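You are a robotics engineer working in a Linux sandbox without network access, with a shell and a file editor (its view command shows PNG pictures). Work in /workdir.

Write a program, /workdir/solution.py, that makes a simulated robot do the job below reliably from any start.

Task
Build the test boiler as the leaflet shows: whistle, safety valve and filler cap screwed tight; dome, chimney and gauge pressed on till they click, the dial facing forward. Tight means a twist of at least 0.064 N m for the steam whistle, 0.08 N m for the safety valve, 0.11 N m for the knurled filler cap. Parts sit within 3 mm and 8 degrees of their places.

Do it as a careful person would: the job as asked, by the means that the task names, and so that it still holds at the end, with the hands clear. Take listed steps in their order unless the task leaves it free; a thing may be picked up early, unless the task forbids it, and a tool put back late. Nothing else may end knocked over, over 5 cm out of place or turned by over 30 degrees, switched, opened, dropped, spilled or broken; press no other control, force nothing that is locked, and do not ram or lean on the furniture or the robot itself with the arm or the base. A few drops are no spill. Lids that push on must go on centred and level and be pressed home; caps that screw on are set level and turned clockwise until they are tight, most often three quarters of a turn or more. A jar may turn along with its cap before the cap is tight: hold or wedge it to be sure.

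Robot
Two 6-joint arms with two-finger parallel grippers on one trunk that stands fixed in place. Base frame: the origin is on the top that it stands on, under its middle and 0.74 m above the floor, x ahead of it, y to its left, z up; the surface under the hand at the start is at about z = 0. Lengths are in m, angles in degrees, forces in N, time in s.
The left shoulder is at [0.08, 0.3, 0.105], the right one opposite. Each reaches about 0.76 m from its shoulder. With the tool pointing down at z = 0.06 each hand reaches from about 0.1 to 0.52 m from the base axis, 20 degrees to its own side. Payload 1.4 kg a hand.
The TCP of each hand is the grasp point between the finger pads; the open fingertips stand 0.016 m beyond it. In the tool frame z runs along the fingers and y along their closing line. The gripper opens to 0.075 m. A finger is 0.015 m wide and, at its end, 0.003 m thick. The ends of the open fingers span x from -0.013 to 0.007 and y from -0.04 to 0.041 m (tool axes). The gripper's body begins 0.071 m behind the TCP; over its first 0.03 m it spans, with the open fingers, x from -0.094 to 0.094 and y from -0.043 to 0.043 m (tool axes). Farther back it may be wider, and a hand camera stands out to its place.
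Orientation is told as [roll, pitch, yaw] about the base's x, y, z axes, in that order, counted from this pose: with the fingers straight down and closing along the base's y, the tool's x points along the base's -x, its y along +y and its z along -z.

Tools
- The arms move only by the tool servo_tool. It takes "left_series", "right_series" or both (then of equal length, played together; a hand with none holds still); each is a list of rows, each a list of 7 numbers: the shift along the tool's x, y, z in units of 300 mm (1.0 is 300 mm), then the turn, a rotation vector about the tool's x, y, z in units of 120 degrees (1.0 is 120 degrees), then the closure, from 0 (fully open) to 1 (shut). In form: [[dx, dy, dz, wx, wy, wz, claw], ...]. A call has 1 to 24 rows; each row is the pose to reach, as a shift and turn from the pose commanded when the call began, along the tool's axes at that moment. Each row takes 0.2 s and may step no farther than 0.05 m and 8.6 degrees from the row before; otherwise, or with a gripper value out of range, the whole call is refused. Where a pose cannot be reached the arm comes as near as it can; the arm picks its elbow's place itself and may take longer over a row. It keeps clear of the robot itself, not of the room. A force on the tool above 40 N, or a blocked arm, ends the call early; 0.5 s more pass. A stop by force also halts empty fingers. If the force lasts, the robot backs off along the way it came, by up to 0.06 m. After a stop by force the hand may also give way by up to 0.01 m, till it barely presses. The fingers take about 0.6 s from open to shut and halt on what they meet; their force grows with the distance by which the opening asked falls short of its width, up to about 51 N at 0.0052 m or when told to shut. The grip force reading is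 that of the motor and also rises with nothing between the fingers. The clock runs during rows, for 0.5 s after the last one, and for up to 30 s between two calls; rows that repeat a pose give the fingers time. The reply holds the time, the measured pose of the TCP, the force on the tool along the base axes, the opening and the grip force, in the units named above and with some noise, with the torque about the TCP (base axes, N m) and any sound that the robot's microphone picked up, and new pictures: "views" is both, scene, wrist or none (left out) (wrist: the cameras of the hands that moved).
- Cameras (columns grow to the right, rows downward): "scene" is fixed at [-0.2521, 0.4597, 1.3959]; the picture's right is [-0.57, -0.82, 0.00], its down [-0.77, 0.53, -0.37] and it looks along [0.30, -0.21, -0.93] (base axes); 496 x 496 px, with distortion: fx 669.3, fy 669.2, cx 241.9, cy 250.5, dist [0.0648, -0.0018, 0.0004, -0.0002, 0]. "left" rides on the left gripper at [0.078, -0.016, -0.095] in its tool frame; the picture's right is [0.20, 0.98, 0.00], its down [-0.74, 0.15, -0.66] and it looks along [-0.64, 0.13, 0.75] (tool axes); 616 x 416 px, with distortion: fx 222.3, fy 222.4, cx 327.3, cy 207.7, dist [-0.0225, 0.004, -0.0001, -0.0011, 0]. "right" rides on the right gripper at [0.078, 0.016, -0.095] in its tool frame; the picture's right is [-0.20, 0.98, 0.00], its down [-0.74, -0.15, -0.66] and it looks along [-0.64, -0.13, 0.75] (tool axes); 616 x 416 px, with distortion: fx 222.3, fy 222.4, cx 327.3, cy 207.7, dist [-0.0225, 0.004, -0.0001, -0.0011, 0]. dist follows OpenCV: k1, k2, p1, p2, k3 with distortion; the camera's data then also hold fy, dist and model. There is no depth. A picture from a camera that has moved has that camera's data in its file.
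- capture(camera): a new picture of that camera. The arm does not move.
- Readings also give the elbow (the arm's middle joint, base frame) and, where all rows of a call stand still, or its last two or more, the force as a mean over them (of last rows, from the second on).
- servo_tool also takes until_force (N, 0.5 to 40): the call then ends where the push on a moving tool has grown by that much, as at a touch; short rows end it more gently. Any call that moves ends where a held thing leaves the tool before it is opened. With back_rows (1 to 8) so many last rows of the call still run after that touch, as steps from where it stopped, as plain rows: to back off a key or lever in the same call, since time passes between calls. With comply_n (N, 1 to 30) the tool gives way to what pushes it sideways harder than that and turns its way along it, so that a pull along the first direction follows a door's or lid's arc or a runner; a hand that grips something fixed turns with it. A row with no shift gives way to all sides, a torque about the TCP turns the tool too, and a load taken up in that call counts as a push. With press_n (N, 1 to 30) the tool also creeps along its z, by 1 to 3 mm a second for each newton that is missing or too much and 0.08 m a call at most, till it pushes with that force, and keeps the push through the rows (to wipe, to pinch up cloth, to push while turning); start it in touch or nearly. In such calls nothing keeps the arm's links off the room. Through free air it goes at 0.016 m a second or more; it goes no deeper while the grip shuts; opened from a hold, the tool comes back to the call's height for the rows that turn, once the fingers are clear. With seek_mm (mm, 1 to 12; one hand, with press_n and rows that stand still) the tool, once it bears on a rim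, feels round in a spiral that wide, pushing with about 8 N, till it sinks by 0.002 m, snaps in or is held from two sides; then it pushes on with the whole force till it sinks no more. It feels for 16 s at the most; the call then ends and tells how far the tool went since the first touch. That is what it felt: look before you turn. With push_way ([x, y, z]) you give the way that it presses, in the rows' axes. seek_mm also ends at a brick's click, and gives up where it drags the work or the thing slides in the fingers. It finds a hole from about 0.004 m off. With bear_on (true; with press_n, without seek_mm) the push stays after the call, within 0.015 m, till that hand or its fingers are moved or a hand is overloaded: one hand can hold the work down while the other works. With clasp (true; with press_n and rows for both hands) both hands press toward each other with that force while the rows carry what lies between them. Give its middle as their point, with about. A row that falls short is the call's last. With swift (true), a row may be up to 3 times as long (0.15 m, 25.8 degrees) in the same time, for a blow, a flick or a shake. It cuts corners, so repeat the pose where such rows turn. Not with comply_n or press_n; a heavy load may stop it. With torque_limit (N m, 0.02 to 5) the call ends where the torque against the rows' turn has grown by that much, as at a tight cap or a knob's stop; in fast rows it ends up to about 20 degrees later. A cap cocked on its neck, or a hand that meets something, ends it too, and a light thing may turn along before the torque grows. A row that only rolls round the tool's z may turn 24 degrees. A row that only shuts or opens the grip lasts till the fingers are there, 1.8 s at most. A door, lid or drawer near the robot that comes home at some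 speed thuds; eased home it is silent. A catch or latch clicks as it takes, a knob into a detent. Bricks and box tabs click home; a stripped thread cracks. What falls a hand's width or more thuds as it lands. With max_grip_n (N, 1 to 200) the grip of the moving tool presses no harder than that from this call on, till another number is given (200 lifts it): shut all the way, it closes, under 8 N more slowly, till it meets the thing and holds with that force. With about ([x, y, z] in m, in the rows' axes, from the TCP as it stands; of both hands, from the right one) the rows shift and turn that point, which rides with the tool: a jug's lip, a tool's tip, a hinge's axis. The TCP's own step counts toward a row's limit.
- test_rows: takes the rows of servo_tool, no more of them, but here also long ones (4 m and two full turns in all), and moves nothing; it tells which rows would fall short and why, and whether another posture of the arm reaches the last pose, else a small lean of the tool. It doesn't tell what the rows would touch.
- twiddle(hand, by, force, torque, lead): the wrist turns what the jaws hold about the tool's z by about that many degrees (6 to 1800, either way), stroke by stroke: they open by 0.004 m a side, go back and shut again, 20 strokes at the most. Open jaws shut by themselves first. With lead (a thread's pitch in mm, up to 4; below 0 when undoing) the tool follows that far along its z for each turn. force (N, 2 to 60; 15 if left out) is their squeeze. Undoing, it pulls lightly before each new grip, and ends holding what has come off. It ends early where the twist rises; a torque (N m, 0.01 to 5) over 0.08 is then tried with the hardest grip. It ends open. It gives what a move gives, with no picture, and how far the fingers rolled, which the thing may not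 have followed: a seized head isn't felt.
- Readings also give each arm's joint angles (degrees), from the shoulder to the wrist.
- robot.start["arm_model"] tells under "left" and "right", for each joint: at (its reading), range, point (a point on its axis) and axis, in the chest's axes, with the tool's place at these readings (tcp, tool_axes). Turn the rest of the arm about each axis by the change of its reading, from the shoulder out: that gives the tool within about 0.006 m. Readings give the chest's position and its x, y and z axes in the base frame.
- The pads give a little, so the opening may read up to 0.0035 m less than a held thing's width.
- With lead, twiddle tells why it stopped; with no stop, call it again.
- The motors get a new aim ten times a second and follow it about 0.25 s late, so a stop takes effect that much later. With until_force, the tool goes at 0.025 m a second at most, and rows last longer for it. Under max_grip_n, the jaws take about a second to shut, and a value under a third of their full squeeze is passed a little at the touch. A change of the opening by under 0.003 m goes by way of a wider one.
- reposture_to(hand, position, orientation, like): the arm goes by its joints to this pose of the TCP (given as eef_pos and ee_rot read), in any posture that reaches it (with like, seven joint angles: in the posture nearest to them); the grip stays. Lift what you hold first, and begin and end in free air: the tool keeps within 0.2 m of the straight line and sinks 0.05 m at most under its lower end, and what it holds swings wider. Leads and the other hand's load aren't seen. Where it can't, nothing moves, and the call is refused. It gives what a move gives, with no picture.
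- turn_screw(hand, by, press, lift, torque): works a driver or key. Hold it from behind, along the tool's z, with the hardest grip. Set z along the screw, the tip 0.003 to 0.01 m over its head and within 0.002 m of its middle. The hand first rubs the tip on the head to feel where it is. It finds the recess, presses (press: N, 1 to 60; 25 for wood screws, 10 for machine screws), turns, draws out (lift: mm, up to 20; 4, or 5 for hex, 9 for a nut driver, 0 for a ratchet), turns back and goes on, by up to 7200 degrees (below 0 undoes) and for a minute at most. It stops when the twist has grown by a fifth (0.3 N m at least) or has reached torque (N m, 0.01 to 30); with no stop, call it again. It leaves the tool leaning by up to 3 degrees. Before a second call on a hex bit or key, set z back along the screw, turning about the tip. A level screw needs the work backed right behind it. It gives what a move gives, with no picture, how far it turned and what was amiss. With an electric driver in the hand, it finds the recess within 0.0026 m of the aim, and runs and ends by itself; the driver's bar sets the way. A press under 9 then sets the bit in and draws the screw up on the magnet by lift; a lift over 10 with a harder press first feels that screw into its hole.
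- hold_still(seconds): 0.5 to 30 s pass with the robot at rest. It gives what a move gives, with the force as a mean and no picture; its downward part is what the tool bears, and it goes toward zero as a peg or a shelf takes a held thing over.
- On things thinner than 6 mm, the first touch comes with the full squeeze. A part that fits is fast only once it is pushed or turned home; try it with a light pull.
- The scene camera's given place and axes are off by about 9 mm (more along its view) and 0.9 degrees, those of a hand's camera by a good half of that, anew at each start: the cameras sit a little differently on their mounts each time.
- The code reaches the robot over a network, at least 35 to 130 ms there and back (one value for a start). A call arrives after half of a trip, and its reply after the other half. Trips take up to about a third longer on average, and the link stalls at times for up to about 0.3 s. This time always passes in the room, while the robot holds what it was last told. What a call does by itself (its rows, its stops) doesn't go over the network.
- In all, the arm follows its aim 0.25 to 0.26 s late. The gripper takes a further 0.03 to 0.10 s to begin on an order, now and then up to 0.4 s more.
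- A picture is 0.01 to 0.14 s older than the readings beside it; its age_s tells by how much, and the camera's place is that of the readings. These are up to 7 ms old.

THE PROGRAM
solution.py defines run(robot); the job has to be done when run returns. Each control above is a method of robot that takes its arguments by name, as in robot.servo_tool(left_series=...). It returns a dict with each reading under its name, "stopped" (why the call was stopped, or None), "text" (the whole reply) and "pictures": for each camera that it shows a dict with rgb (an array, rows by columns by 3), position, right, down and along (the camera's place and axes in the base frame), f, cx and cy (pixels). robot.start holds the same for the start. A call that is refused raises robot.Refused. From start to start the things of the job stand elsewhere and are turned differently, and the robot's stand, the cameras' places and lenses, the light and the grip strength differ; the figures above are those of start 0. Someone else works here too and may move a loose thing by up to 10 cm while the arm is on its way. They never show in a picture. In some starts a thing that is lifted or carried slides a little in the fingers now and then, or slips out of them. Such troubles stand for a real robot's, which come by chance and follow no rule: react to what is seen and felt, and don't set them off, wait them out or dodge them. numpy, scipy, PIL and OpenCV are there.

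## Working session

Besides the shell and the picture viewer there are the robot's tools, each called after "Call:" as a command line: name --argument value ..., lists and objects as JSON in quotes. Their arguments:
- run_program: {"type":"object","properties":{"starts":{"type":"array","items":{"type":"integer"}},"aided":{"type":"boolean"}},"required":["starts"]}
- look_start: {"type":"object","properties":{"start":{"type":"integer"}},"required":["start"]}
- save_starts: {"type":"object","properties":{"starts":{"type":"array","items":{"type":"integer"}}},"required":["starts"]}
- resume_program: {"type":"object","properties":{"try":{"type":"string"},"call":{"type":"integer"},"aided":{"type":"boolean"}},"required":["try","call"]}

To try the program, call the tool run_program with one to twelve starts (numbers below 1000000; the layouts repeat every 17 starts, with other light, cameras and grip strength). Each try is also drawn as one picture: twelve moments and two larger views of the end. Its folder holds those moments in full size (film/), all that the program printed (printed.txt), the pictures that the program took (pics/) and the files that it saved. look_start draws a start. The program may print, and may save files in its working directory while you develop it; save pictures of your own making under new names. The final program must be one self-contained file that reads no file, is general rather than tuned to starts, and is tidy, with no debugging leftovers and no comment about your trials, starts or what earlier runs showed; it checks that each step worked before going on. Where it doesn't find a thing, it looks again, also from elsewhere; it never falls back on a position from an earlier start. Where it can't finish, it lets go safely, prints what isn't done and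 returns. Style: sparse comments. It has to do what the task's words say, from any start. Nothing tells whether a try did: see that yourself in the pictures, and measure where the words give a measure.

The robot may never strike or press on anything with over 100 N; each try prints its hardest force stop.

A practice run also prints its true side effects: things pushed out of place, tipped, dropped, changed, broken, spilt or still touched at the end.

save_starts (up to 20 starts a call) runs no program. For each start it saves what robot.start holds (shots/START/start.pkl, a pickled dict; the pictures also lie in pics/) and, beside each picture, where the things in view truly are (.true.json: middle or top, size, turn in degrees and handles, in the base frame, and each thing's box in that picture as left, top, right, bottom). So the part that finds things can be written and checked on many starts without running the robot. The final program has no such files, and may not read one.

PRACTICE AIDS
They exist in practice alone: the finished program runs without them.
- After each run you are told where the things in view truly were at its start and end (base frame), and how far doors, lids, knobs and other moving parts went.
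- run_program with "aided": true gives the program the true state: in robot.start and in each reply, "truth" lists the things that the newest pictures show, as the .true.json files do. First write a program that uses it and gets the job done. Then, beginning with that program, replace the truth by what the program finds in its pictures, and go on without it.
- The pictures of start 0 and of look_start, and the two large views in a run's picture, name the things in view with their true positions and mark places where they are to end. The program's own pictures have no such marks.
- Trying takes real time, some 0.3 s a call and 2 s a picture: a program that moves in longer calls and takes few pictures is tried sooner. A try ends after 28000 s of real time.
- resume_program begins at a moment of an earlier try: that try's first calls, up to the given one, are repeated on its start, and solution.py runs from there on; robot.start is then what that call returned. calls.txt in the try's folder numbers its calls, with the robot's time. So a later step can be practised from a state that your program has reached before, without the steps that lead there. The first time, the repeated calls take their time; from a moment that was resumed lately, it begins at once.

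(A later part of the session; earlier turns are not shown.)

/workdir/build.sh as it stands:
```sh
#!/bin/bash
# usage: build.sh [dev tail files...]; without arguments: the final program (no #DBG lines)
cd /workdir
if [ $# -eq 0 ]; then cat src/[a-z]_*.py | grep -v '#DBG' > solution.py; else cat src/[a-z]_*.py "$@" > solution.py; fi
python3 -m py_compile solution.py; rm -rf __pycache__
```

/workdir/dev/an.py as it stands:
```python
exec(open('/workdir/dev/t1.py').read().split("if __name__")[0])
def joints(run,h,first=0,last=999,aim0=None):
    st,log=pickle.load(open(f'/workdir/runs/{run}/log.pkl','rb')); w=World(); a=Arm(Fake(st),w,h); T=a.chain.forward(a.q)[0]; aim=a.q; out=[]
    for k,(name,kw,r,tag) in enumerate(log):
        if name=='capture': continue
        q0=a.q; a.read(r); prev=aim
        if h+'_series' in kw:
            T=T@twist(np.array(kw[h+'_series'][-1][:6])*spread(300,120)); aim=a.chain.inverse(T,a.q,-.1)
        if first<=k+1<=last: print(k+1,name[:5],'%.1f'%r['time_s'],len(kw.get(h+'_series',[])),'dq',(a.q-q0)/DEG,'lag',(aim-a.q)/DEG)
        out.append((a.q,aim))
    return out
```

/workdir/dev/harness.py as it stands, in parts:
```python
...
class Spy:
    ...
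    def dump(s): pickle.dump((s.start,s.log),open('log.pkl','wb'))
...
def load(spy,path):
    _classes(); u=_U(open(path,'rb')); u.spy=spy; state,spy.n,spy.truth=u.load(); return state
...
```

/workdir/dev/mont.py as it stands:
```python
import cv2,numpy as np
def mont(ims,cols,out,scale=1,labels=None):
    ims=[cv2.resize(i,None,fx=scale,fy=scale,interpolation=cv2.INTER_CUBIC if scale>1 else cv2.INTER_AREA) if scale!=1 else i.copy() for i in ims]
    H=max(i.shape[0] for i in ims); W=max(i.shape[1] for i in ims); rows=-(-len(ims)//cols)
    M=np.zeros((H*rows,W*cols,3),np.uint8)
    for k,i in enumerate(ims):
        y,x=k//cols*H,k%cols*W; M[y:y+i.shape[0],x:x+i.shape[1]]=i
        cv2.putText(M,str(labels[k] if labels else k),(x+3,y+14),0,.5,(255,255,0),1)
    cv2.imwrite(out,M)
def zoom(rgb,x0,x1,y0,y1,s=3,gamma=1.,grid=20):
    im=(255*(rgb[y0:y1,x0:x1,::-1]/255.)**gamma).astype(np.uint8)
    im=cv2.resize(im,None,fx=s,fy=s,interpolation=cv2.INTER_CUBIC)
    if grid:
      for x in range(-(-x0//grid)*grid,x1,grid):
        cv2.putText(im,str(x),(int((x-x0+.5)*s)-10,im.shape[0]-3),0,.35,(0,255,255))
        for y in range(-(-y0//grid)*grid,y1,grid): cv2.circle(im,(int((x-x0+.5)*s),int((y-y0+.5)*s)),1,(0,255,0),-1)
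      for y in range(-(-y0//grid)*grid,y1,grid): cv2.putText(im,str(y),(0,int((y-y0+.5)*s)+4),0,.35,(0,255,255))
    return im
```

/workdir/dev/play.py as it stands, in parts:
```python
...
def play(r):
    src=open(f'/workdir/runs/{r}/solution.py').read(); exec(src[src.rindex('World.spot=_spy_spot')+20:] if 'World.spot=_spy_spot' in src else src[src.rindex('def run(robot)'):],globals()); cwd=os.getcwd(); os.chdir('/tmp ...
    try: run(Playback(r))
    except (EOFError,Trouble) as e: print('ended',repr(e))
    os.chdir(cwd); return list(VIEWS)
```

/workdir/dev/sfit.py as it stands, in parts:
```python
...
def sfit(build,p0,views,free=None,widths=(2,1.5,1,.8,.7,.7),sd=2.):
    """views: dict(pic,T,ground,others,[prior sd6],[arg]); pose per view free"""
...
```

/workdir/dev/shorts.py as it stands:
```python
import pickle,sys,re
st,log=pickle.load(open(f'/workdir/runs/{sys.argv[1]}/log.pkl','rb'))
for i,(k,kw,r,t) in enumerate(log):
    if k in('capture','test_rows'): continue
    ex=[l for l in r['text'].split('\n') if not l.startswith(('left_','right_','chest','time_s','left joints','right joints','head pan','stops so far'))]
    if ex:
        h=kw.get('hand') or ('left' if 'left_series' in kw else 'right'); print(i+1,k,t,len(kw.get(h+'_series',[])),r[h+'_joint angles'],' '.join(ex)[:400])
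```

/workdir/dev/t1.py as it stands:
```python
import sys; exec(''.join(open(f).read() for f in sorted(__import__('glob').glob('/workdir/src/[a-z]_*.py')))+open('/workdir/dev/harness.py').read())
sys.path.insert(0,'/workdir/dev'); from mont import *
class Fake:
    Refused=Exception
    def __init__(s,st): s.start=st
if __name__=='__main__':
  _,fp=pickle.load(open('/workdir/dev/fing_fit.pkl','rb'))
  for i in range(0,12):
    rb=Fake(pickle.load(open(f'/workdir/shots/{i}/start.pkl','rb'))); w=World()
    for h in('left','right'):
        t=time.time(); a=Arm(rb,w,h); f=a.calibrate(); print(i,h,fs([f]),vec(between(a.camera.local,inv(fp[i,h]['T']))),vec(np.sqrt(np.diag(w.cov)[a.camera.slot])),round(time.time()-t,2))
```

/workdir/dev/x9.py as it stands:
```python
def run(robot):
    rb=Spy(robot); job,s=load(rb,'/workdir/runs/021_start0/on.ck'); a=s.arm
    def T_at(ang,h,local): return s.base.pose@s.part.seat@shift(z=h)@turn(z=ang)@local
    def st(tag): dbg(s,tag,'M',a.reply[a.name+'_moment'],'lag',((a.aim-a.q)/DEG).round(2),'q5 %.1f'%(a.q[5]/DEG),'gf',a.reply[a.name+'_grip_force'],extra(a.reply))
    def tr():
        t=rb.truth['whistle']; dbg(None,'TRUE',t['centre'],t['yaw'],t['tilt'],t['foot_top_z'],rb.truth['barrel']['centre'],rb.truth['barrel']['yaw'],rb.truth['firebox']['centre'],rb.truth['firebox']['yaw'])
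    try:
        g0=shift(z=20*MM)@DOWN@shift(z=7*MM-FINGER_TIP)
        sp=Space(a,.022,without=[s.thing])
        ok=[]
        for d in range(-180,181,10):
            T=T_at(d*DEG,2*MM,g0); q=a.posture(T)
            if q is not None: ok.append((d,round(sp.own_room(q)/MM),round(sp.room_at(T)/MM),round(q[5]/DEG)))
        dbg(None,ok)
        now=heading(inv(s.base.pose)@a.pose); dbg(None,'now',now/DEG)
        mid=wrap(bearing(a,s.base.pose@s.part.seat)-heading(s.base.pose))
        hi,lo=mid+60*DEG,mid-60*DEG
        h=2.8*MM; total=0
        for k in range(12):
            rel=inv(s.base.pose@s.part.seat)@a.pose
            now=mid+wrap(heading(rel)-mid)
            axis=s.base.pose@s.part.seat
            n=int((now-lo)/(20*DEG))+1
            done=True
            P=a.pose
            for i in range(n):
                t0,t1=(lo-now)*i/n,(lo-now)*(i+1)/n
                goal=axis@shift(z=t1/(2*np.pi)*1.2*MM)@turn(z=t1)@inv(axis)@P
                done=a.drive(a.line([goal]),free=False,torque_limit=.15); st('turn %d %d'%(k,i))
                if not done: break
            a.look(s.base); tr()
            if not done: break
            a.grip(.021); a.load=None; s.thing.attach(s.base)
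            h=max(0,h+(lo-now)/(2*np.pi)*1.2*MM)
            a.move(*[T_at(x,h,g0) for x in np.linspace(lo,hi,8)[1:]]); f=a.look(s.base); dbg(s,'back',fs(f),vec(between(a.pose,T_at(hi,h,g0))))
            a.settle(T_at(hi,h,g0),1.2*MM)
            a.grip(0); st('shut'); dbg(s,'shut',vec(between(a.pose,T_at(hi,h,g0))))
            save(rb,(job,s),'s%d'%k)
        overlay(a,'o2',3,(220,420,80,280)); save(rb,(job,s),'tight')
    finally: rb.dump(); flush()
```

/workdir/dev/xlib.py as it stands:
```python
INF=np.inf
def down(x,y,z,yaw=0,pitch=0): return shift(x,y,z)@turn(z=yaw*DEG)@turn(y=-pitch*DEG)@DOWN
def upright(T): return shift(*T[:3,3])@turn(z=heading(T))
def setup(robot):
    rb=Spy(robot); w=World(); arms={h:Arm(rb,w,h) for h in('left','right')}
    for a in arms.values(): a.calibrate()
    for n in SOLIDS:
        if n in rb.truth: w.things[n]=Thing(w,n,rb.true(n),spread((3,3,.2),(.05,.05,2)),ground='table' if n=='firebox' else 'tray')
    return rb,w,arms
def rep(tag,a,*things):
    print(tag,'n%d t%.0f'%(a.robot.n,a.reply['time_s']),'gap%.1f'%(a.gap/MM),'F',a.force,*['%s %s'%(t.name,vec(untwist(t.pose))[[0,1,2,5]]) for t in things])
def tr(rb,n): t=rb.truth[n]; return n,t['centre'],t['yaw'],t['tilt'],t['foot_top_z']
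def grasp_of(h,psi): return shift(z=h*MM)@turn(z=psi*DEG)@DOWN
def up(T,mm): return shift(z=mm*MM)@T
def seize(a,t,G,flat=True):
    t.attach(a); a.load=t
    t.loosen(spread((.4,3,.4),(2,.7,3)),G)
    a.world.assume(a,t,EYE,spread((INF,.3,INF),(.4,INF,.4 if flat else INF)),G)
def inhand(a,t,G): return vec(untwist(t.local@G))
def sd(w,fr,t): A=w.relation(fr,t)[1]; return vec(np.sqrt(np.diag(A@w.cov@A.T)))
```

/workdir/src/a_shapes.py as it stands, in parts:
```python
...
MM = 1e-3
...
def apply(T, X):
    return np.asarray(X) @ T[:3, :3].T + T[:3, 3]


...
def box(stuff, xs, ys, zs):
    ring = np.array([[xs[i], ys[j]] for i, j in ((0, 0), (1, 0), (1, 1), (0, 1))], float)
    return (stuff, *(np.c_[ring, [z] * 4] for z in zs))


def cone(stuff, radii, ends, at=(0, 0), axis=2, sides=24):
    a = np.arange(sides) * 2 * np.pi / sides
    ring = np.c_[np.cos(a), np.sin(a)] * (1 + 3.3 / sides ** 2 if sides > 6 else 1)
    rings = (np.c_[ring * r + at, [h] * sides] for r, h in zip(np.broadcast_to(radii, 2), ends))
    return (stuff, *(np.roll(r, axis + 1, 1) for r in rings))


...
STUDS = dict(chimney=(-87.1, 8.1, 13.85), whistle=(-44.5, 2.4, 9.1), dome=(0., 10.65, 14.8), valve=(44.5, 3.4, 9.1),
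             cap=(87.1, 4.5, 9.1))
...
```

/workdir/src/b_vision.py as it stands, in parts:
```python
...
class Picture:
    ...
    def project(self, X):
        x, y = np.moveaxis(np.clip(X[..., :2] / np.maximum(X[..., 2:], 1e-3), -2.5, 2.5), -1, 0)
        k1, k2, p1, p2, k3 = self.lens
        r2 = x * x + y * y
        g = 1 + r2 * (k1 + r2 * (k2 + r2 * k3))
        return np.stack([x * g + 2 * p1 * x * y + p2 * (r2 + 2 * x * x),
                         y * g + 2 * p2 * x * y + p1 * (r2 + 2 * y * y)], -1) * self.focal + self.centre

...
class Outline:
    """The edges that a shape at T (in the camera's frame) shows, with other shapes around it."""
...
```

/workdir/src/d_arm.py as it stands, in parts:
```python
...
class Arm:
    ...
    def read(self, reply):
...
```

```bash
cd /workdir; cat runs/022_start0/dbg.txt | cut -c1-220 | sed 's/ \[\]$//' | awk 'NR<=2 || /TRUE/ || /shut \[/ || NR>55'
```

```text
 [(-20, 30, 9, -67), (-10, 30, 8, -59), (0, 33, 8, -51), (10, 36, 8, -43), (20, 41, 9, -35), (30, 34, 9, -28), (40, 25, 8, -20), (50, 20, 8, -13), (60, 20, 9, -6), (70, 25, 9, 2), (80, 34, 8, 9), (90, 45, 8, 16), (100, 4
 now 45.57343280544909
 TRUE [0.185, 0.249, 0.127] -97.0 0 [0.107, 0.146] [0.185, 0.205, 0.074] -90.0 [0.185, 0.195, 0.03] -90.0
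n115 t230 l g10.6 F[ 1 -1  0] shut [-0.13 -0.23 -0.75 -0.05 -0.36  0.13]
 TRUE [0.185, 0.249, 0.126] 146.0 0 [0.107, 0.146] [0.185, 0.205, 0.074] -90.0 [0.185, 0.195, 0.03] -90.0
n129 t257 l g10.7 F[-2  0  0] shut [-0.04  0.29 -0.47 -0.07  0.08  0.13]
 TRUE [0.186, 0.249, 0.126] 26.0 0 [0.106, 0.146] [0.185, 0.205, 0.074] -90.0 [0.185, 0.195, 0.03] -90.0
n143 t284 l g10.7 F[ 1 -2  0] shut [-0.14 -0.    0.54 -0.08 -0.03 -0.1 ]
 TRUE [0.186, 0.249, 0.126] -93.0 1 [0.106, 0.145] [0.185, 0.205, 0.074] -90.0 [0.185, 0.195, 0.03] -90.0
n156 t312 l g10.8 F[ 0 -2  0] shut [-0.16  0.15  0.12 -0.15 -0.2   0.03]
 TRUE [0.186, 0.249, 0.125] 148.0 0 [0.106, 0.145] [0.185, 0.205, 0.074] -90.0 [0.185, 0.195, 0.03] -90.0
n170 t341 l g10.4 F[1 0 0] shut [ 0.13 -0.23  0.12 -0.03  0.06 -0.06]
n175 t351 l g10.4 F[ 1 -2  2] turn 5 4 M [-0.01, -0.06, 0.08] lag [ 0.26 -0.77  0.86  0.88  0.61 -1.5 ] q5 -30.3 gf 51.0
n176 t353 l g10.4 F[ 1 -2  0] turn 5 5 M [0.14, -0.11, 0.1] lag [ 0.48 -0.85  1.04  0.96 -0.86 -1.46] q5 -45.5 gf 50.3
 TRUE [0.186, 0.249, 0.125] 30.0 0 [0.105, 0.145] [0.185, 0.205, 0.074] -90.0 [0.185, 0.195, 0.03] -90.0
n181 t361 l g20.7 F[ 2 -1  1] back [0.30 n1087 s2.0] [-0.39  0.21  1.39  0.16  0.28 -0.61]
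n183 t368 l g10.6 F[0 0 0] shut M [-0.01, -0.01, 0.04] lag [ 0.15 -0.    0.01 -0.    0.    0.03] q5 43.0 gf 51.1
n183 t368 l g10.6 F[0 0 0] shut [ 0.34  0.57  0.25 -0.08 -0.02  0.27]
n184 t370 l g10.7 F[-2  0 -1] turn 6 0 M [0.17, -0.02, 0.06] lag [ 0.7   0.26 -0.98 -0.93  0.89 -1.17] q5 30.1 gf 51.2
n185 t372 l g10.7 F[-2  0  0] turn 6 1 M [0.13, 0.12, 0.05] lag [ 0.51  0.46 -1.14 -0.93  0.63 -1.48] q5 17.7 gf 51.5
n186 t373 l g10.7 F[-2  0 -2] turn 6 2 M [0.29, -0.01, 0.06] lag [ 0.55  0.54 -1.22 -0.8  -0.88 -1.19] q5 5.0 gf 51.7
n187 t375 l g10.7 F[-1  1 -4] turn 6 3 M [0.06, 0.0, 0.07] lag [ 0.56 -0.55 -1.13  0.72  0.6  -1.34] q5 -7.2 gf 51.0
n188 t376 l g10.7 F[ 2 -1  1] turn 6 4 M [0.19, -0.08, 0.06] lag [ 0.54 -0.68  0.94  0.78 -0.86 -1.02] q5 -20.0 gf 51.4
n189 t378 l g10.7 F[ 1 -3  2] turn 6 5 M [0.16, -0.12, 0.06] lag [ 0.67 -0.84  1.    0.83  0.74 -1.24] q5 -32.4 gf 51.9
n190 t380 l g10.7 F[ 1 -2  0] turn 6 6 M [0.07, -0.05, 0.06] lag [ 0.68 -0.66  0.91  0.96  0.29 -1.2 ] q5 -45.5 gf 51.3
 TRUE [0.186, 0.249, 0.125] -91.0 0 [0.105, 0.144] [0.185, 0.205, 0.074] -90.0 [0.185, 0.195, 0.03] -90.0
n195 t388 l g20.4 F[1 0 1] back [0.32 n1085 s1.8] [-0.96 -0.26  0.52  0.42  0.19 -0.61]
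n196 t390 l g10.5 F[ 1 -1  3] shut M [0.12, 0.07, -0.05] lag [-0.35 -0.57  1.03  0.91 -0.8   0.88] q5 42.9 gf 50.8
n196 t390 l g10.5 F[ 1 -1  3] shut [-1.07 -0.06  0.42  0.31 -0.01 -0.3 ]
n197 t393 l g10.5 F[-2 -1 -2] turn 7 0 M [0.11, 0.1, 0.03] lag [ 0.46  0.45 -1.08 -0.62  0.73 -1.43] q5 28.2 gf 51.2
n198 t395 l g10.5 F[-1  1 -3] turn 7 1 M [0.07, 0.11, 0.05] lag [ 0.52  0.65 -1.3  -0.78  0.61 -1.61] q5 13.5 gf 51.1
n199 t396 l g10.5 F[-1  0 -5] turn 7 2 M [0.24, -0.04, 0.03] lag [ 0.69  0.45 -1.22  0.75 -0.73 -1.15] q5 -1.4 gf 51.3
n200 t399 l g10.5 F[ 0 -1  4] turn 7 3 M [0.14, -0.09, 0.09] lag [ 0.6  -0.72  0.96 -0.84  0.86 -1.54] q5 -15.5 gf 50.8
n201 t400 l g10.5 F[ 1 -3  1] turn 7 4 M [0.15, -0.05, 0.04] lag [ 0.54 -0.85  0.97  0.64  0.99 -1.32] q5 -30.4 gf 51.1
n202 t402 l g10.5 F[ 0 -3  1] turn 7 5 M [0.13, -0.07, 0.04] lag [ 0.52 -0.78  0.94  0.87  0.9  -1.25] q5 -45.7 gf 50.6
 TRUE [0.186, 0.249, 0.124] 151.0 0 [0.105, 0.144] [0.185, 0.205, 0.074] -90.0 [0.185, 0.195, 0.03] -90.0
n207 t411 l g20.7 F[ 2 -2  1] back [0.32 n1081 s1.8] [-0.42 -0.23  0.21  0.38  0.1  -0.37]
n208 t413 l g10.4 F[ 2 -1  2] shut M [0.09, 0.01, -0.06] lag [-0.22 -0.61  1.    0.96 -0.72  0.88] q5 42.8 gf 50.8
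n208 t413 l g10.4 F[ 2 -1  2] shut [-0.53  0.11  0.11  0.18 -0.11 -0.06]
n209 t415 l g10.4 F[-2  0 -1] turn 8 0 M [0.08, 0.05, 0.07] lag [ 0.4   0.5  -1.06 -0.63  0.74 -1.69] q5 28.3 gf 51.1
n210 t417 l g10.4 F[-1  0 -3] turn 8 1 M [0.07, 0.1, 0.03] lag [ 0.39  0.72 -1.26 -0.74  0.62 -1.68] q5 13.6 gf 50.5
n211 t419 l g10.4 F[-1  0 -4] turn 8 2 M [0.01, -0.02, 0.04] lag [ 0.31  0.46 -1.16  0.73  0.2  -1.3 ] q5 -1.2 gf 50.9
n212 t420 l g10.4 F[ 1 -2  1] turn 8 3 M [0.12, -0.01, 0.04] lag [ 0.55 -0.86  1.04 -0.92  0.82 -1.39] q5 -15.6 gf 51.4
n213 t422 l g10.4 F[ 2 -2  1] turn 8 4 M [0.11, -0.02, 0.06] lag [ 0.52 -0.87  0.98  0.65  0.92 -1.16] q5 -30.5 gf 51.0
n214 t424 l g10.4 F[ 0 -2  1] turn 8 5 M [0.12, -0.11, 0.05] lag [ 0.62 -0.63  0.87  0.88  0.9  -1.12] q5 -45.7 gf 50.6
 TRUE [0.186, 0.25, 0.124] 33.0 0 [0.104, 0.143] [0.185, 0.206, 0.074] -90.0 [0.185, 0.195, 0.03] -90.0
n219 t432 l g20.5 F[ 1 -1  2] back [0.32 n1090 s1.7] [-1.34  0.2   0.56  0.29  0.11 -0.38]
n221 t439 l g10.4 F[0 0 0] shut M [0.06, 0.08, 0.0] lag [ 0.25 -0.03  0.04  0.05  0.22  0.06] q5 42.3 gf 51.3
n221 t439 l g10.4 F[0 0 0] shut [-0.03  0.32  0.03 -0.17 -0.12  0.  ]
n222 t441 l g10.4 F[-2 -1 -2] turn 9 0 M [0.21, 0.09, 0.11] lag [ 0.49  0.49 -1.08 -0.92  0.74 -1.79] q5 30.2 gf 51.0
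n223 t442 l g10.4 F[-3  0 -1] turn 9 1 M [0.06, 0.05, 0.08] lag [ 0.57  0.4  -1.12 -0.97  0.69 -1.77] q5 17.6 gf 51.3
n224 t444 l g10.4 F[-2  0 -2] turn 9 2 M [0.2, 0.11, 0.07] lag [ 0.54  0.49 -1.24 -0.86  0.19 -1.71] q5 5.1 gf 50.9
n225 t446 l g10.4 F[-1 -1 -3] turn 9 3 M [0.27, -0.04, 0.03] lag [ 0.71 -0.76 -1.11  0.65 -0.76 -1.44] q5 -7.4 gf 51.1
n226 t449 l g10.4 F[ 2 -1  0] turn 9 4 M [0.03, -0.03, 0.07] lag [ 0.46 -0.77  0.98  0.63  0.61 -1.3 ] q5 -19.9 gf 51.3
n227 t450 l g10.4 F[ 1 -1  1] turn 9 5 M [0.15, -0.15, 0.04] lag [ 0.26 -0.83  1.07  0.74 -0.93 -1.59] q5 -32.2 gf 51.4
n228 t452 l g10.4 F[ 1 -1  2] turn 9 6 M [0.03, -0.09, 0.06] lag [ 0.53 -0.82  1.03  0.91  0.63 -1.63] q5 -45.1 gf 50.6
 TRUE [0.186, 0.249, 0.124] -86.0 0 [0.104, 0.143] [0.186, 0.205, 0.074] -90.0 [0.185, 0.195, 0.03] -90.0
n233 t460 l g20.7 F[ 2 -1  2] back [0.32 n1079 s1.8] [-0.45 -0.46  0.63  0.41  0.32 -0.6 ]
n234 t462 l g10.6 F[ 3 -1  2] shut M [0.08, 0.04, -0.01] lag [-0.25 -0.64  1.1   0.93 -0.75  0.74] q5 42.8 gf 50.8
n234 t462 l g10.6 F[ 3 -1  2] shut [-0.64 -0.18  0.63  0.21  0.12 -0.29]
n235 t464 l g10.6 F[-2  0 -3] turn 10 0 M [0.15, 0.02, 0.02] lag [ 0.43  0.37 -1.02 -0.75  0.73 -1.47] q5 28.2 gf 51.0
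n236 t466 l g10.6 F[-3  0 -3] turn 10 1 M [0.1, 0.0, 0.05] lag [ 0.72  0.24 -1.1  -0.91  0.71 -1.56] q5 13.5 gf 51.0
n237 t468 l g10.6 F[-1 -1 -7] turn 10 2 M [0.16, 0.06, 0.04] lag [ 0.4  -0.96 -1.06 -0.84  0.19 -1.5 ] q5 -1.0 gf 51.1
n238 t470 l g10.6 F[2 0 0] turn 10 3 M [0.08, -0.1, 0.11] lag [ 0.53 -0.99  1.08  0.64 -0.86 -1.29] q5 -15.7 gf 50.9
n239 t472 l g10.6 F[ 2 -2  1] turn 10 4 M [0.17, 0.01, 0.03] lag [ 0.56 -0.82  1.04  0.77  0.79 -1.57] q5 -30.1 gf 50.8
n240 t474 l g10.6 F[ 0 -3  0] turn 10 5 M [0.22, -0.04, 0.09] lag [ 0.79 -0.63  0.99  0.92  1.03 -1.27] q5 -45.6 gf 50.8
 TRUE [0.186, 0.25, 0.123] 155.0 0 [0.104, 0.143] [0.186, 0.206, 0.074] -90.0 [0.185, 0.195, 0.03] -90.0
n245 t481 l g20.5 F[ 2 -2  2] back [0.32 n1086 s1.9] [-0.81  0.15  0.92  0.19  0.32 -0.62]
n247 t489 l g10.5 F[1 0 0] shut M [0.02, -0.03, 0.02] lag [ 0.01  0.03  0.03  0.01 -0.07 -0.01] q5 42.7 gf 50.9
n247 t489 l g10.5 F[1 0 0] shut [0.86 0.55 0.5  0.04 0.12 0.26]
n248 t491 l g10.5 F[-3  0 -2] turn 11 0 M [0.2, 0.1, 0.02] lag [ 0.43  0.55 -1.07 -0.9   0.76 -1.5 ] q5 30.1 gf 51.0
n249 t492 l g10.5 F[-2 -1 -3] turn 11 1 M [0.09, 0.06, 0.04] lag [ 0.62  0.46 -1.14 -0.94  0.74 -1.25] q5 17.3 gf 50.7
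n250 t494 l g10.5 F[-3 -2 -2] turn 11 2 M [0.24, 0.09, 0.08] lag [ 0.59  0.79 -1.32 -0.84  0.69 -1.54] q5 5.2 gf 51.4
n251 t496 l g10.5 F[-2  1 -4] turn 11 3 M [0.06, -0.05, 0.05] lag [ 0.53  0.53 -1.3   0.78 -0.83 -1.16] q5 -7.5 gf 51.5
n252 t497 l g10.5 F[ 2 -1  0] turn 11 4 M [-0.02, -0.04, 0.06] lag [ 0.46 -0.6   0.79  0.79  0.57 -1.68] q5 -19.3 gf 50.9
n253 t499 l g10.5 F[ 1 -1  0] turn 11 5 M [0.1, -0.08, 0.04] lag [ 0.39 -0.63  0.79  0.93 -0.95 -1.31] q5 -32.3 gf 51.1
n254 t500 l g10.5 F[0 0 0] turn 11 6 M [-0.12, -0.07, 0.04] lag [ 0.38 -0.91  0.96  0.94  0.43 -1.65] q5 -45.0 gf 51.1
 TRUE [0.186, 0.249, 0.123] 36.0 0 [0.103, 0.142] [0.186, 0.205, 0.074] -90.0 [0.185, 0.195, 0.03] -90.0
n259 t508 l g20.6 F[ 1 -1  1] back [0.33 n1084 s1.7] [-1.53 -0.74  0.54  0.29  0.31 -0.84]
n261 t516 l g10.6 F[ 0 -1  1] shut M [0.04, 0.06, 0.01] lag [ 0.16  0.01  0.01  0.05  0.07 -0.04] q5 42.6 gf 51.3
n261 t516 l g10.6 F[ 0 -1  1] shut [ 0.07  0.08 -0.09 -0.07  0.07  0.14]
```

View /workdir/runs/022_start0/o2.png

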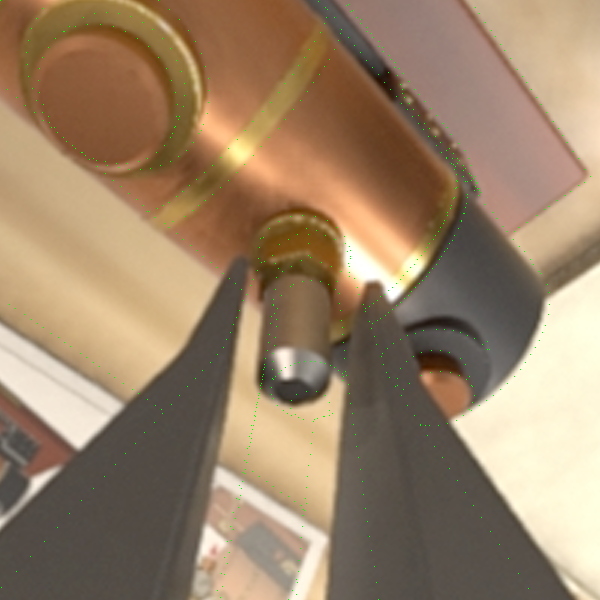

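```bash
cd /workdir; head -1 runs/022_start0/dbg.txt; python3 dev/shorts.py 022_start0; python3 - <<'EOF'
import pickle
st,log=pickle.load(open('/workdir/runs/022_start0/log.pkl','rb'))
for k,kw,r,t in log[::-1]:
    if k=='capture':
        for t in r['truth']:
            if 'whistle' in t['name'] or 'barrel' in t['name']: print(t)
        break
print(log[-1][2]['text'])
EOF
```

```text
 [(-20, 30, 9, -67), (-10, 30, 8, -59), (0, 33, 8, -51), (10, 36, 8, -43), (20, 41, 9, -35), (30, 34, 9, -28), (40, 25, 8, -20), (50, 20, 8, -13), (60, 20, 9, -6), (70, 25, 9, 2), (80, 34, 8, 9), (90, 45, 8, 16), (100, 47, 8, 24), (110, 41, 9, 31), (120, 35, 9, 39), (130, 31, 8, 47), (140, 28, 8, 55), (150, 27, 9, 64)]
{'name': 'copper boiler barrel', 'centre': [0.186, 0.205, 0.074], 'size': [0.21, 0.057, 0.076], 'yaw': -90.0, 'tilt': 0, 'foot_top_z': [0.036, 0.112]}
{'name': 'steam whistle', 'centre': [0.186, 0.249, 0.123], 'size': [0.014, 0.016, 0.039], 'yaw': 36.0, 'tilt': 0, 'foot_top_z': [0.103, 0.142]}
time_s: 515.9
left_eef_pos: [0.1861, 0.2485, 0.1325]
left_ee_rot: [-2.1, -0.1, 34.8]
left_wrist_force: [0.4, -0.7, 1.4]
left_mean force: [0.19, -0.49, -0.16]
left_moment: [0.04, 0.06, 0.01]
left_finger_gap: 0.0106
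left_grip_force: 51.3
left_joint angles: [7.7, -25.2, 0.0, 122.4, 81.3, 88.5, 42.5]
left_elbow: [-0.0317, 0.3098, 0.3418]
right_eef_pos: [0.4005, -0.2928, 0.1225]
right_ee_rot: [1.1, 0.2, -0.5]
right_wrist_force: [-0.1, -0.3, 0.3]
right_mean force: [0.02, -0.11, 0.17]
right_moment: [0.02, 0.03, -0.03]
right_finger_gap: 0.0751
right_grip_force: 0.0
right_joint angles: [0.5, 25.5, 0.0, 73.8, 80.8, 88.9, 1.1]
right_elbow: [0.1958, -0.3011, 0.345]
left joints allow a turn about the tool's z of: [190.0, -70.0]
chest position: [0.0002, -0.0, 0.1051]
chest axes: [[1.0, 0.0, 0.0], [0.0, 1.0, 0.0], [0.0, 0.0, 1.0]]
```

```bash
cd /workdir; sed -e "s#021_start0/on.ck#022_start0/tight.ck#" -e "s/h=2.8\*MM/h=-1*MM/" -e "s/h=max(0,h+/h=max(-3*MM,h+/" -e "s/range(12)/range(9)/" -e "s/1.2\*MM)@turn/1.0*MM)@turn/" dev/x9.py > dev/x10.py; ./build.sh dev/harness.py dev/x10.py
```

```text
(no output)
```

Call:
resume_program --try "022_start0" --call 261 --aided true

```text
start 0: the program ran to its end; ended at 539 s after 14 calls; force stops 0; side effects: boiler whistle is still touched; picture: runs/023_start0/film.png
truly, at the start (base frame, m): ceramic burner middle [0.133, 0.445, 0.012], turned -90.0 degrees; copper boiler barrel middle [0.207, 0.495, 0.042], turned -90.0 degrees; steam whistle middle [0.141, -0.021, 0.024], turned -95.0 degrees; safety valve middle [0.136, -0.087, 0.02], turned -95.0 degrees; knurled filler cap middle [0.131, -0.153, 0.014], turned -95.0 degrees; brass steam dome middle [0.217, -0.027, 0.018], turned -95.0 degrees; black chimney middle [0.211, -0.093, 0.04], turned -95.0 degrees; pressure gauge middle [0.206, -0.159, 0.027], turned -95.0 degrees; boiler leaflet middle [0.427, 0.205, 0.133], turned -90.0 degrees; boiler firebox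 middle [0.185, 0.195, 0.03], turned -90.0 degrees; shallow cream tray middle [0.175, 0.495, 0.007], turned -90.0 degrees; shallow white tray middle [0.174, -0.09, 0.007], turned -95.0 degrees; yellow duster middle [0.562, 0.524, 0.019], its own corners [[0.654, 0.587, 0.015], [0.647, 0.48, 0.003], [0.454, 0.465, 0.005], [0.603, 0.625, 0.015]], 30% lying open; blue sock middle [0.4, 0.669, 0.003], its own corners (two of the hem, then the upper outer ends) [[0.219, 0.713, 0.006], [0.394, 0.585, 0.002], [0.594, 0.684, 0.003], [0.557, 0.75, 0.006]], the middle of its top edge [0.372, 0.681, 0.002], 100% lying open
truly, at the end (base frame, m): copper boiler barrel middle [0.185, 0.206, 0.074], turned -90.0 degrees; steam whistle middle [0.185, 0.25, 0.123], turned -58.0 degrees; safety valve middle [0.136, -0.087, 0.02], turned -95.0 degrees; knurled filler cap middle [0.131, -0.153, 0.014], turned -95.0 degrees; brass steam dome middle [0.217, -0.027, 0.018], turned -95.0 degrees; black chimney middle [0.211, -0.093, 0.04], turned -95.0 degrees; pressure gauge middle [0.206, -0.159, 0.027], turned -95.0 degrees; boiler firebox middle [0.185, 0.195, 0.03], turned -90.0 degrees; boiler leaflet middle [0.427, 0.205, 0.133], turned -90.0 degrees; shallow cream tray middle [0.175, 0.495, 0.007], turned -90.0 degrees; shallow white tray middle [0.174, -0.09, 0.007], turned -95.0 degrees
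checkpoint s0 call 273
checkpoint tight call 275
```

```bash
cd /workdir; cat runs/023_start0/dbg.txt | cut -c1-260 | sed 's/ \[\]$//' | awk 'NR>2' | tail -40
```

```text
n262 t518 l g10.7 F[-2 -3 -2] turn 0 0 M [0.23, 0.05, 0.05] lag [ 0.74  0.46 -1.08 -0.91  0.99 -1.59] q5 28.0 gf 50.6
n263 t520 l g10.7 F[-1  0 -2] turn 0 1 M [0.13, 0.09, 0.04] lag [ 0.54  0.36 -1.13 -0.98  0.85 -1.42] q5 13.2 gf 50.9
n264 t522 l g10.7 F[-1 -1 -4] turn 0 2 M [0.15, 0.09, 0.06] lag [ 0.63  0.4  -1.09 -0.99  0.84 -1.49] q5 -1.0 gf 50.5
n265 t523 l g10.7 F[ 2 -1  0] turn 0 3 M [0.07, -0.05, 0.11] lag [ 0.63 -0.81  1.03  0.51  0.75 -1.75] q5 -15.1 gf 50.9
n266 t525 l g10.7 F[ 1 -2  1] turn 0 4 M [0.08, -0.1, 0.29] lag [ 0.82 -0.82  0.95  0.7   0.68 -2.71] q5 -28.7 gf 50.9
n267 t527 l g10.7 F[ 1 -1  1] turn 0 5 M [0.05, -0.17, 0.32] lag [ 1.23 -0.68  0.92  0.79 -0.79 -2.34] q5 -44.1 gf 50.8
 TRUE [0.186, 0.25, 0.123] -59.0 0 [0.103, 0.142] [0.185, 0.206, 0.074] -90.0 [0.185, 0.195, 0.03] -90.0
n272 t535 l g20.4 F[ 1 -1  1] back [0.32 n1069 s1.7] [ 0.07  0.2   0.47  0.14  0.15 -0.17]
n273 t538 l g10.6 F[ 2 -2  2] shut M [0.11, 0.02, -0.1] lag [-0.06 -0.55  1.04  0.87 -0.74  1.06] q5 43.2 gf 50.7
n273 t538 l g10.6 F[ 2 -2  2] shut [-0.02  0.17  0.47  0.04  0.04  0.03]
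n274 t539 l g10.6 F[2 1 1] turn 1 0 M [-0.09, -0.04, -0.16] lag [0. 0. 0. 0. 0. 0.] q5 40.9 gf 50.8 ['stopped in row 4 (left hand): the torque grew by the amount asked; the commanded pose is now the measured one']
 TRUE [0.185, 0.25, 0.123] -58.0 0 [0.103, 0.142] [0.185, 0.206, 0.074] -90.0 [0.185, 0.195, 0.03] -90.0
```

```bash
cd /workdir
cat dev/sfit.py; cat dev/g5.py | head -30
```

```text
exec(open('/workdir/dev/an.py').read())
class P(dict):
    __getattr__=dict.__getitem__
def sfit(build,p0,views,free=None,widths=(2,1.5,1,.8,.7,.7),sd=2.):
    """views: dict(pic,T,ground,others,[prior sd6],[arg]); pose per view free"""
    p=dict(p0); free=list(p0 if free is None else free); nf=len(free)
    for width in widths:
        terms=[]; cache={}
        for v in views:
            a=v.get('arg',())
            if a not in cache:
                m=Shape(build(P(p),*a)); cache[a]=m,[(Shape(build(P({**p,k:p[k]+1e-3}),*a),m.counts).points-m.points)/1e-3 for k in free]
            m,dX=cache[a]; v['shape']=m; v.setdefault('T0',v['T'])
            o=Outline(v['pic'],m,v['T'],v.get('others',()),v['ground']); at,w=o.peaks(int(2*width+2))
            Js=np.stack([((v['pic'].project(apply(v['T'],o.points+d[o.index]*1e-2))-o.pixels)*o.across).sum(1)/1e-2 for d in dX],1)
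            terms.append((at,w,np.c_[Js,np.einsum('nij,ni->nj',o.flow(),o.across)]))
        N=nf+6*len(views); x=np.zeros(N)
        pw=np.concatenate([[1/sd**2]*nf]+[1/v.get('prior',spread(10,3))**2 for v in views]); x0=np.concatenate([[p[k]-p0[k] for k in free]]+[between(v['T0'],v['T']) for v in views])
        for it in range(5):
            H=np.diag(pw); b=-pw*x0
            for j,(at,w,J) in enumerate(terms):
                ix=np.r_[:nf,nf+6*j:nf+6*j+6]; r,hit=pull(at,w,J@x[ix],width); k=hit/(hit+.15)*.3/min(width,2)**2
                H[np.ix_(ix,ix)]+=J.T@(J*k[:,None]); b[ix]+=J.T@(k*r); views[j]['score']=hit.mean()
            x=np.linalg.solve(H,b)
        for j,k in enumerate(free): p[k]+=x[j]
        for j,v in enumerate(views): v['T']=v['T']@twist(x[nf+6*j:nf+6*j+6])
    err=np.sqrt(np.diag(np.linalg.inv(H))[:nf])
    print(', '.join('%s=%.2f'%(k,p[k])+('(%.1f)'%e if e>.25 else '') for k,e in zip(free,err))); print('scores',np.array([v['score'] for v in views]))
    return p
def draw(v,s=4,pad=10,gamma=.7,dots=True):
    pic=v['pic']; o=Outline(pic,v['shape'],v['T'],v.get('others',()),v['ground'])
    im=cv2.resize((255*(pic.rgb[...,::-1]/255.)**gamma).astype(np.uint8),None,fx=s,fy=s,interpolation=cv2.INTER_CUBIC)
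    if dots:
        for p in ((o.pixels[::2]+.5)*s-.5).round().astype(int): im[p[1]:p[1]+2,p[0]:p[0]+2]=(0,255,0)
    lo=np.maximum(o.pixels.min(0)-pad,0).astype(int)*s; hi=(o.pixels.max(0)+pad).astype(int)*s
    return im[lo[1]:hi[1],lo[0]:hi[0]]
def replay(run,fn,state=None):
    """feeds a log's readings and pictures to a fresh filter; fn(arm,k,tag,world,truth) at each picture"""
    st,log=pickle.load(open(f'/workdir/runs/{run}/log.pkl','rb')); rb,w,arms=state or setup(Fake(st))
    for k,(name,kw,r,tag) in enumerate(log):
        rb.note(r)
        if name=='capture':
            a=arms[kw['camera']]; a.picture=Picture(r['pictures'][a.name]); a.picture.hidden[305:]=True; fn(a,k+1,tag,w,rb)
        elif 'left_ee_rot' in r:
            for a in arms.values():
                q=a.q; a.read(r); a.slack=np.clip(a.slack+(a.q-q)/BACKLASH,-1,1)
    return w,arms
exec(open('/workdir/dev/xlib.py').read())
exec(open('/workdir/dev/g4.py').read().split('def dist')[0])
N=[d for d in D if 'take' not in d['why']]; T,sg,sh,el,ba,hit=prep(N); near=np.array([d['near'] for d in N]); Z=np.zeros((len(N),3))
def dist(x,full=False):
    x=x*MM; S=x[10:].reshape(-1,4); P=hand(S,T,sg)
    d=np.stack([seg(P,sh,el)-.05, seg(P,ba+[0,-x[0],x[1]],ba+[0,x[0],x[1]])-x[2], seg(P,Z+[x[3],x[4],0],Z+[x[5],x[6],.3])-x[7], norm(P-[x[3],x[4],x[8]])-x[9]],2)-S[None,:,3:4]
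    return d/MM if full else d.reshape(len(T),-1).min(1)/MM
x0=np.r_[71,41,46,0,0,0,0,30,20,60,[85,-20,-144,18],[-28,-6,-100,32],[-58,44,-66,20],[-58,-44,-66,20],[1,40,0,6],[3,-40,3,4],[-7,50,-61,17],[-8,-45,-58,20]].astype(float)
best=None; rng=np.random.default_rng(0)
for k in range(8):
    f=lambda x: np.r_[np.where(hit,d:=dist(x),np.minimum(d,0)),(x-x0)*.1]
    r=least_squares(f,(x0 if best is None else best.x)+rng.normal(0,6*(k>0),len(x0)),loss='soft_l1',f_scale=3,max_nfev=40)
    if best is None or r.cost<best.cost: best=r
x=best.x.round(); d=dist(x); print(x[:10],x[10:].reshape(-1,4).tolist(),[np.percentile(d[hit&m],[0,1,5,50,95,99,100]) for m in(near,~near)])
F=dist(best.x,True)[hit]; k=F.reshape(len(F),-1).argmin(1); print(np.bincount(k,minlength=F[0].size).reshape(-1,4).T)
```

```bash
cd /workdir; cat dev/an.py dev/xlib.py; cat dev/x7.py; ls runs/018_start17 | head -20
```

```text
exec(open('/workdir/dev/t1.py').read().split("if __name__")[0])
def joints(run,h,first=0,last=999,aim0=None):
    st,log=pickle.load(open(f'/workdir/runs/{run}/log.pkl','rb')); w=World(); a=Arm(Fake(st),w,h); T=a.chain.forward(a.q)[0]; aim=a.q; out=[]
    for k,(name,kw,r,tag) in enumerate(log):
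        if name=='capture': continue
        q0=a.q; a.read(r); prev=aim
        if h+'_series' in kw:
            T=T@twist(np.array(kw[h+'_series'][-1][:6])*spread(300,120)); aim=a.chain.inverse(T,a.q,-.1)
        if first<=k+1<=last: print(k+1,name[:5],'%.1f'%r['time_s'],len(kw.get(h+'_series',[])),'dq',(a.q-q0)/DEG,'lag',(aim-a.q)/DEG)
        out.append((a.q,aim))
    return out
INF=np.inf
def down(x,y,z,yaw=0,pitch=0): return shift(x,y,z)@turn(z=yaw*DEG)@turn(y=-pitch*DEG)@DOWN
def upright(T): return shift(*T[:3,3])@turn(z=heading(T))
def setup(robot):
    rb=Spy(robot); w=World(); arms={h:Arm(rb,w,h) for h in('left','right')}
    for a in arms.values(): a.calibrate()
    for n in SOLIDS:
        if n in rb.truth: w.things[n]=Thing(w,n,rb.true(n),spread((3,3,.2),(.05,.05,2)),ground='table' if n=='firebox' else 'tray')
    return rb,w,arms
def rep(tag,a,*things):
    print(tag,'n%d t%.0f'%(a.robot.n,a.reply['time_s']),'gap%.1f'%(a.gap/MM),'F',a.force,*['%s %s'%(t.name,vec(untwist(t.pose))[[0,1,2,5]]) for t in things])
def tr(rb,n): t=rb.truth[n]; return n,t['centre'],t['yaw'],t['tilt'],t['foot_top_z']
def grasp_of(h,psi): return shift(z=h*MM)@turn(z=psi*DEG)@DOWN
def up(T,mm): return shift(z=mm*MM)@T
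def seize(a,t,G,flat=True):
    t.attach(a); a.load=t
    t.loosen(spread((.4,3,.4),(2,.7,3)),G)
    a.world.assume(a,t,EYE,spread((INF,.3,INF),(.4,INF,.4 if flat else INF)),G)
def inhand(a,t,G): return vec(untwist(t.local@G))
def sd(w,fr,t): A=w.relation(fr,t)[1]; return vec(np.sqrt(np.diag(A@w.cov@A.T)))
def view(job,arm,P,yaw,z,ahead,lean=0,side=0):
    T=shift(P[0],P[1],z)@turn(z=yaw*DEG)@shift(ahead*MM,side*MM)@DOWN@turn(y=lean*DEG)
    q=arm.posture(T)
    if q is None or Space(arm,arm.gap).room(q)<.012: dbg(arm,'skip',yaw,z); return False
    try: job.travel(arm,T)
    except Trouble: dbg(arm,'noway',yaw,z); return False
    return True
def run(robot):
    rb,job=aided_job(robot); a=job.arms[0]; T=job.things
    try:
        br=T['barrel']
        for yaw,z,ahead,dx,lean in((0,.15,30,0,0),(0,.115,35,50,0),(0,.115,35,-50,0),(0,.11,-20,0,-20),(-45,.12,20,-40,0),(-45,.12,20,40,0),(45,.12,20,40,0),(45,.12,20,-40,0),(90,.13,0,-60,0),(90,.13,0,60,0),(135,.12,20,-40,0),(160,.12,30,0,0),(160,.115,30,60,0),(0,.13,60,0,25)):
            if view(job,a,apply(br.pose,[dx*MM,0,0]),yaw,z,ahead,lean):
                f=a.world.spot(Picture(rb.start['pictures']['left']),a.camera,br) if 0 else None
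                dbg(a,'v',yaw,fs(a.look(br,T['burner'])))
        fb=T['firebox']
        for yaw,z,ahead,dx in((0,.14,35,0),(0,.1,35,-60),(-45,.1,20,60),(-90,.1,20,110),(-20,.095,25,110),(-135,.1,20,60),(45,.11,20,-60)):
            if view(job,a,apply(fb.pose,[dx*MM,0,0]),yaw,z,ahead): dbg(a,'v',yaw,fs(a.look(fb)))
        job.travel(a,shift(.22,.42,.15)@turn(z=35*DEG)@DOWN)
        a=job.arms[1]; F=[T[p.name] for p in PARTS[2:]]
        for t in F:
            for yaw,z,ahead in((60,.115,20),(0,.1,0),(130,.1,0)):
                if view(job,a,t.pose[:3,3],yaw,z,ahead): dbg(a,'v',t.name,yaw,fs(a.look(*F)))
    finally: rb.dump(); flush()
calls.txt
dbg.txt
film
film.png
log.pkl
pics
printed.txt
solution.py
```

```bash
cd /workdir; cat dev/t1.py; cat > dev/r1.py <<'EOF'
exec(open('/workdir/dev/play.py').read())
V=play('018_start17')
import collections; print(collections.Counter(v['name'] for v in V))
pickle.dump([{k:(x if k not in('pic','others') else None) for k,x in v.items()} for v in V],open('/tmp/v.pkl','wb'))
def build(p):
    shell = [('copper', 27.8, (-64, 103)), ('copper', (27.8, 25.3), (103, 105)), ('black', 28.1, (-104.6, -68))]
    shell += [('brass', 28.2, (x - 2, x + 2)) for x in (-65.9, -22.3, 22.3, 65.9)]
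    solids = [cone(*ring, at=(0, 37.2), axis=0, sides=40) for ring in shell]
    solids.append(box('black', (-85.7, 85.7), (-21, 21), (0, 17)))
    for name, (x, stud, bush) in STUDS.items():
        solids += [cone('black' if name == 'chimney' else 'brass', p['B'+name], (57, p['z'+name]), (x, 0)),
                   cone('copper' if stud > 6 else 'brass', p['S'+name], (p['z'+name], p['t'+name]), (x, 0))]
    return solids
p0={}
for n,(x,s,b) in STUDS.items(): p0.update({'B'+n:b,'S'+n:s,'z'+n:68.,'t'+n:75.5})
vs=[v for v in V if v['name']=='barrel']
p=sfit(build,p0,vs)
from mont import mont
ims=[]
for v in vs[:12]:
    u=v['pic'].project(apply(v['T'],np.array([[44.5,0,70],[87,0,70]])*MM)).mean(0)
    o=Outline(v['pic'],v['shape'],v['T'],v.get('others',()),v['ground']); s=4
    im=cv2.resize((255*(v['pic'].rgb[...,::-1]/255.)**.7).astype(np.uint8),None,fx=s,fy=s,interpolation=cv2.INTER_CUBIC)
    for q in ((o.pixels[::2]+.5)*s-.5).round().astype(int): im[q[1]:q[1]+1,q[0]:q[0]+1]=(0,255,0)
    x,y=np.clip(u.astype(int),(60,40),(550,370)); ims.append(im[(y-40)*s:(y+40)*s,(x-60)*s:(x+60)*s])
mont(ims[:6],2,'/workdir/v/a.png')
EOF
cd dev; python3 r1.py
```

```text
import sys; exec(''.join(open(f).read() for f in sorted(__import__('glob').glob('/workdir/src/[a-z]_*.py')))+open('/workdir/dev/harness.py').read())
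sys.path.insert(0,'/workdir/dev'); from mont import *
class Fake:
    Refused=Exception
    def __init__(s,st): s.start=st
if __name__=='__main__':
  _,fp=pickle.load(open('/workdir/dev/fing_fit.pkl','rb'))
  for i in range(0,12):
    rb=Fake(pickle.load(open(f'/workdir/shots/{i}/start.pkl','rb'))); w=World()
    for h in('left','right'):
        t=time.time(); a=Arm(rb,w,h); f=a.calibrate(); print(i,h,fs([f]),vec(between(a.camera.local,inv(fp[i,h]['T']))),vec(np.sqrt(np.diag(w.cov)[a.camera.slot])),round(time.time()-t,2))
Counter({'barrel': 13, 'burner': 13, 'whistle': 13, 'valve': 13, 'cap': 13, 'dome': 13, 'chimney': 13, 'gauge': 13, 'firebox': 7, 'fingers': 2})
Bchimney=13.66, Schimney=7.98, zchimney=68.61, tchimney=76.37, Bwhistle=9.26, Swhistle=2.50, zwhistle=68.31, twhistle=76.44, Bdome=14.76, Sdome=10.59, zdome=68.29, tdome=75.61, Bvalve=9.28, Svalve=3.07, zvalve=67.91, tvalve=76.37, Bcap=9.42, Scap=4.19, zcap=67.27, tcap=75.68
scores [0.6  0.52 0.5  0.58 0.5  0.5  0.53 0.62 0.65 0.53 0.58 0.56 0.55]
```

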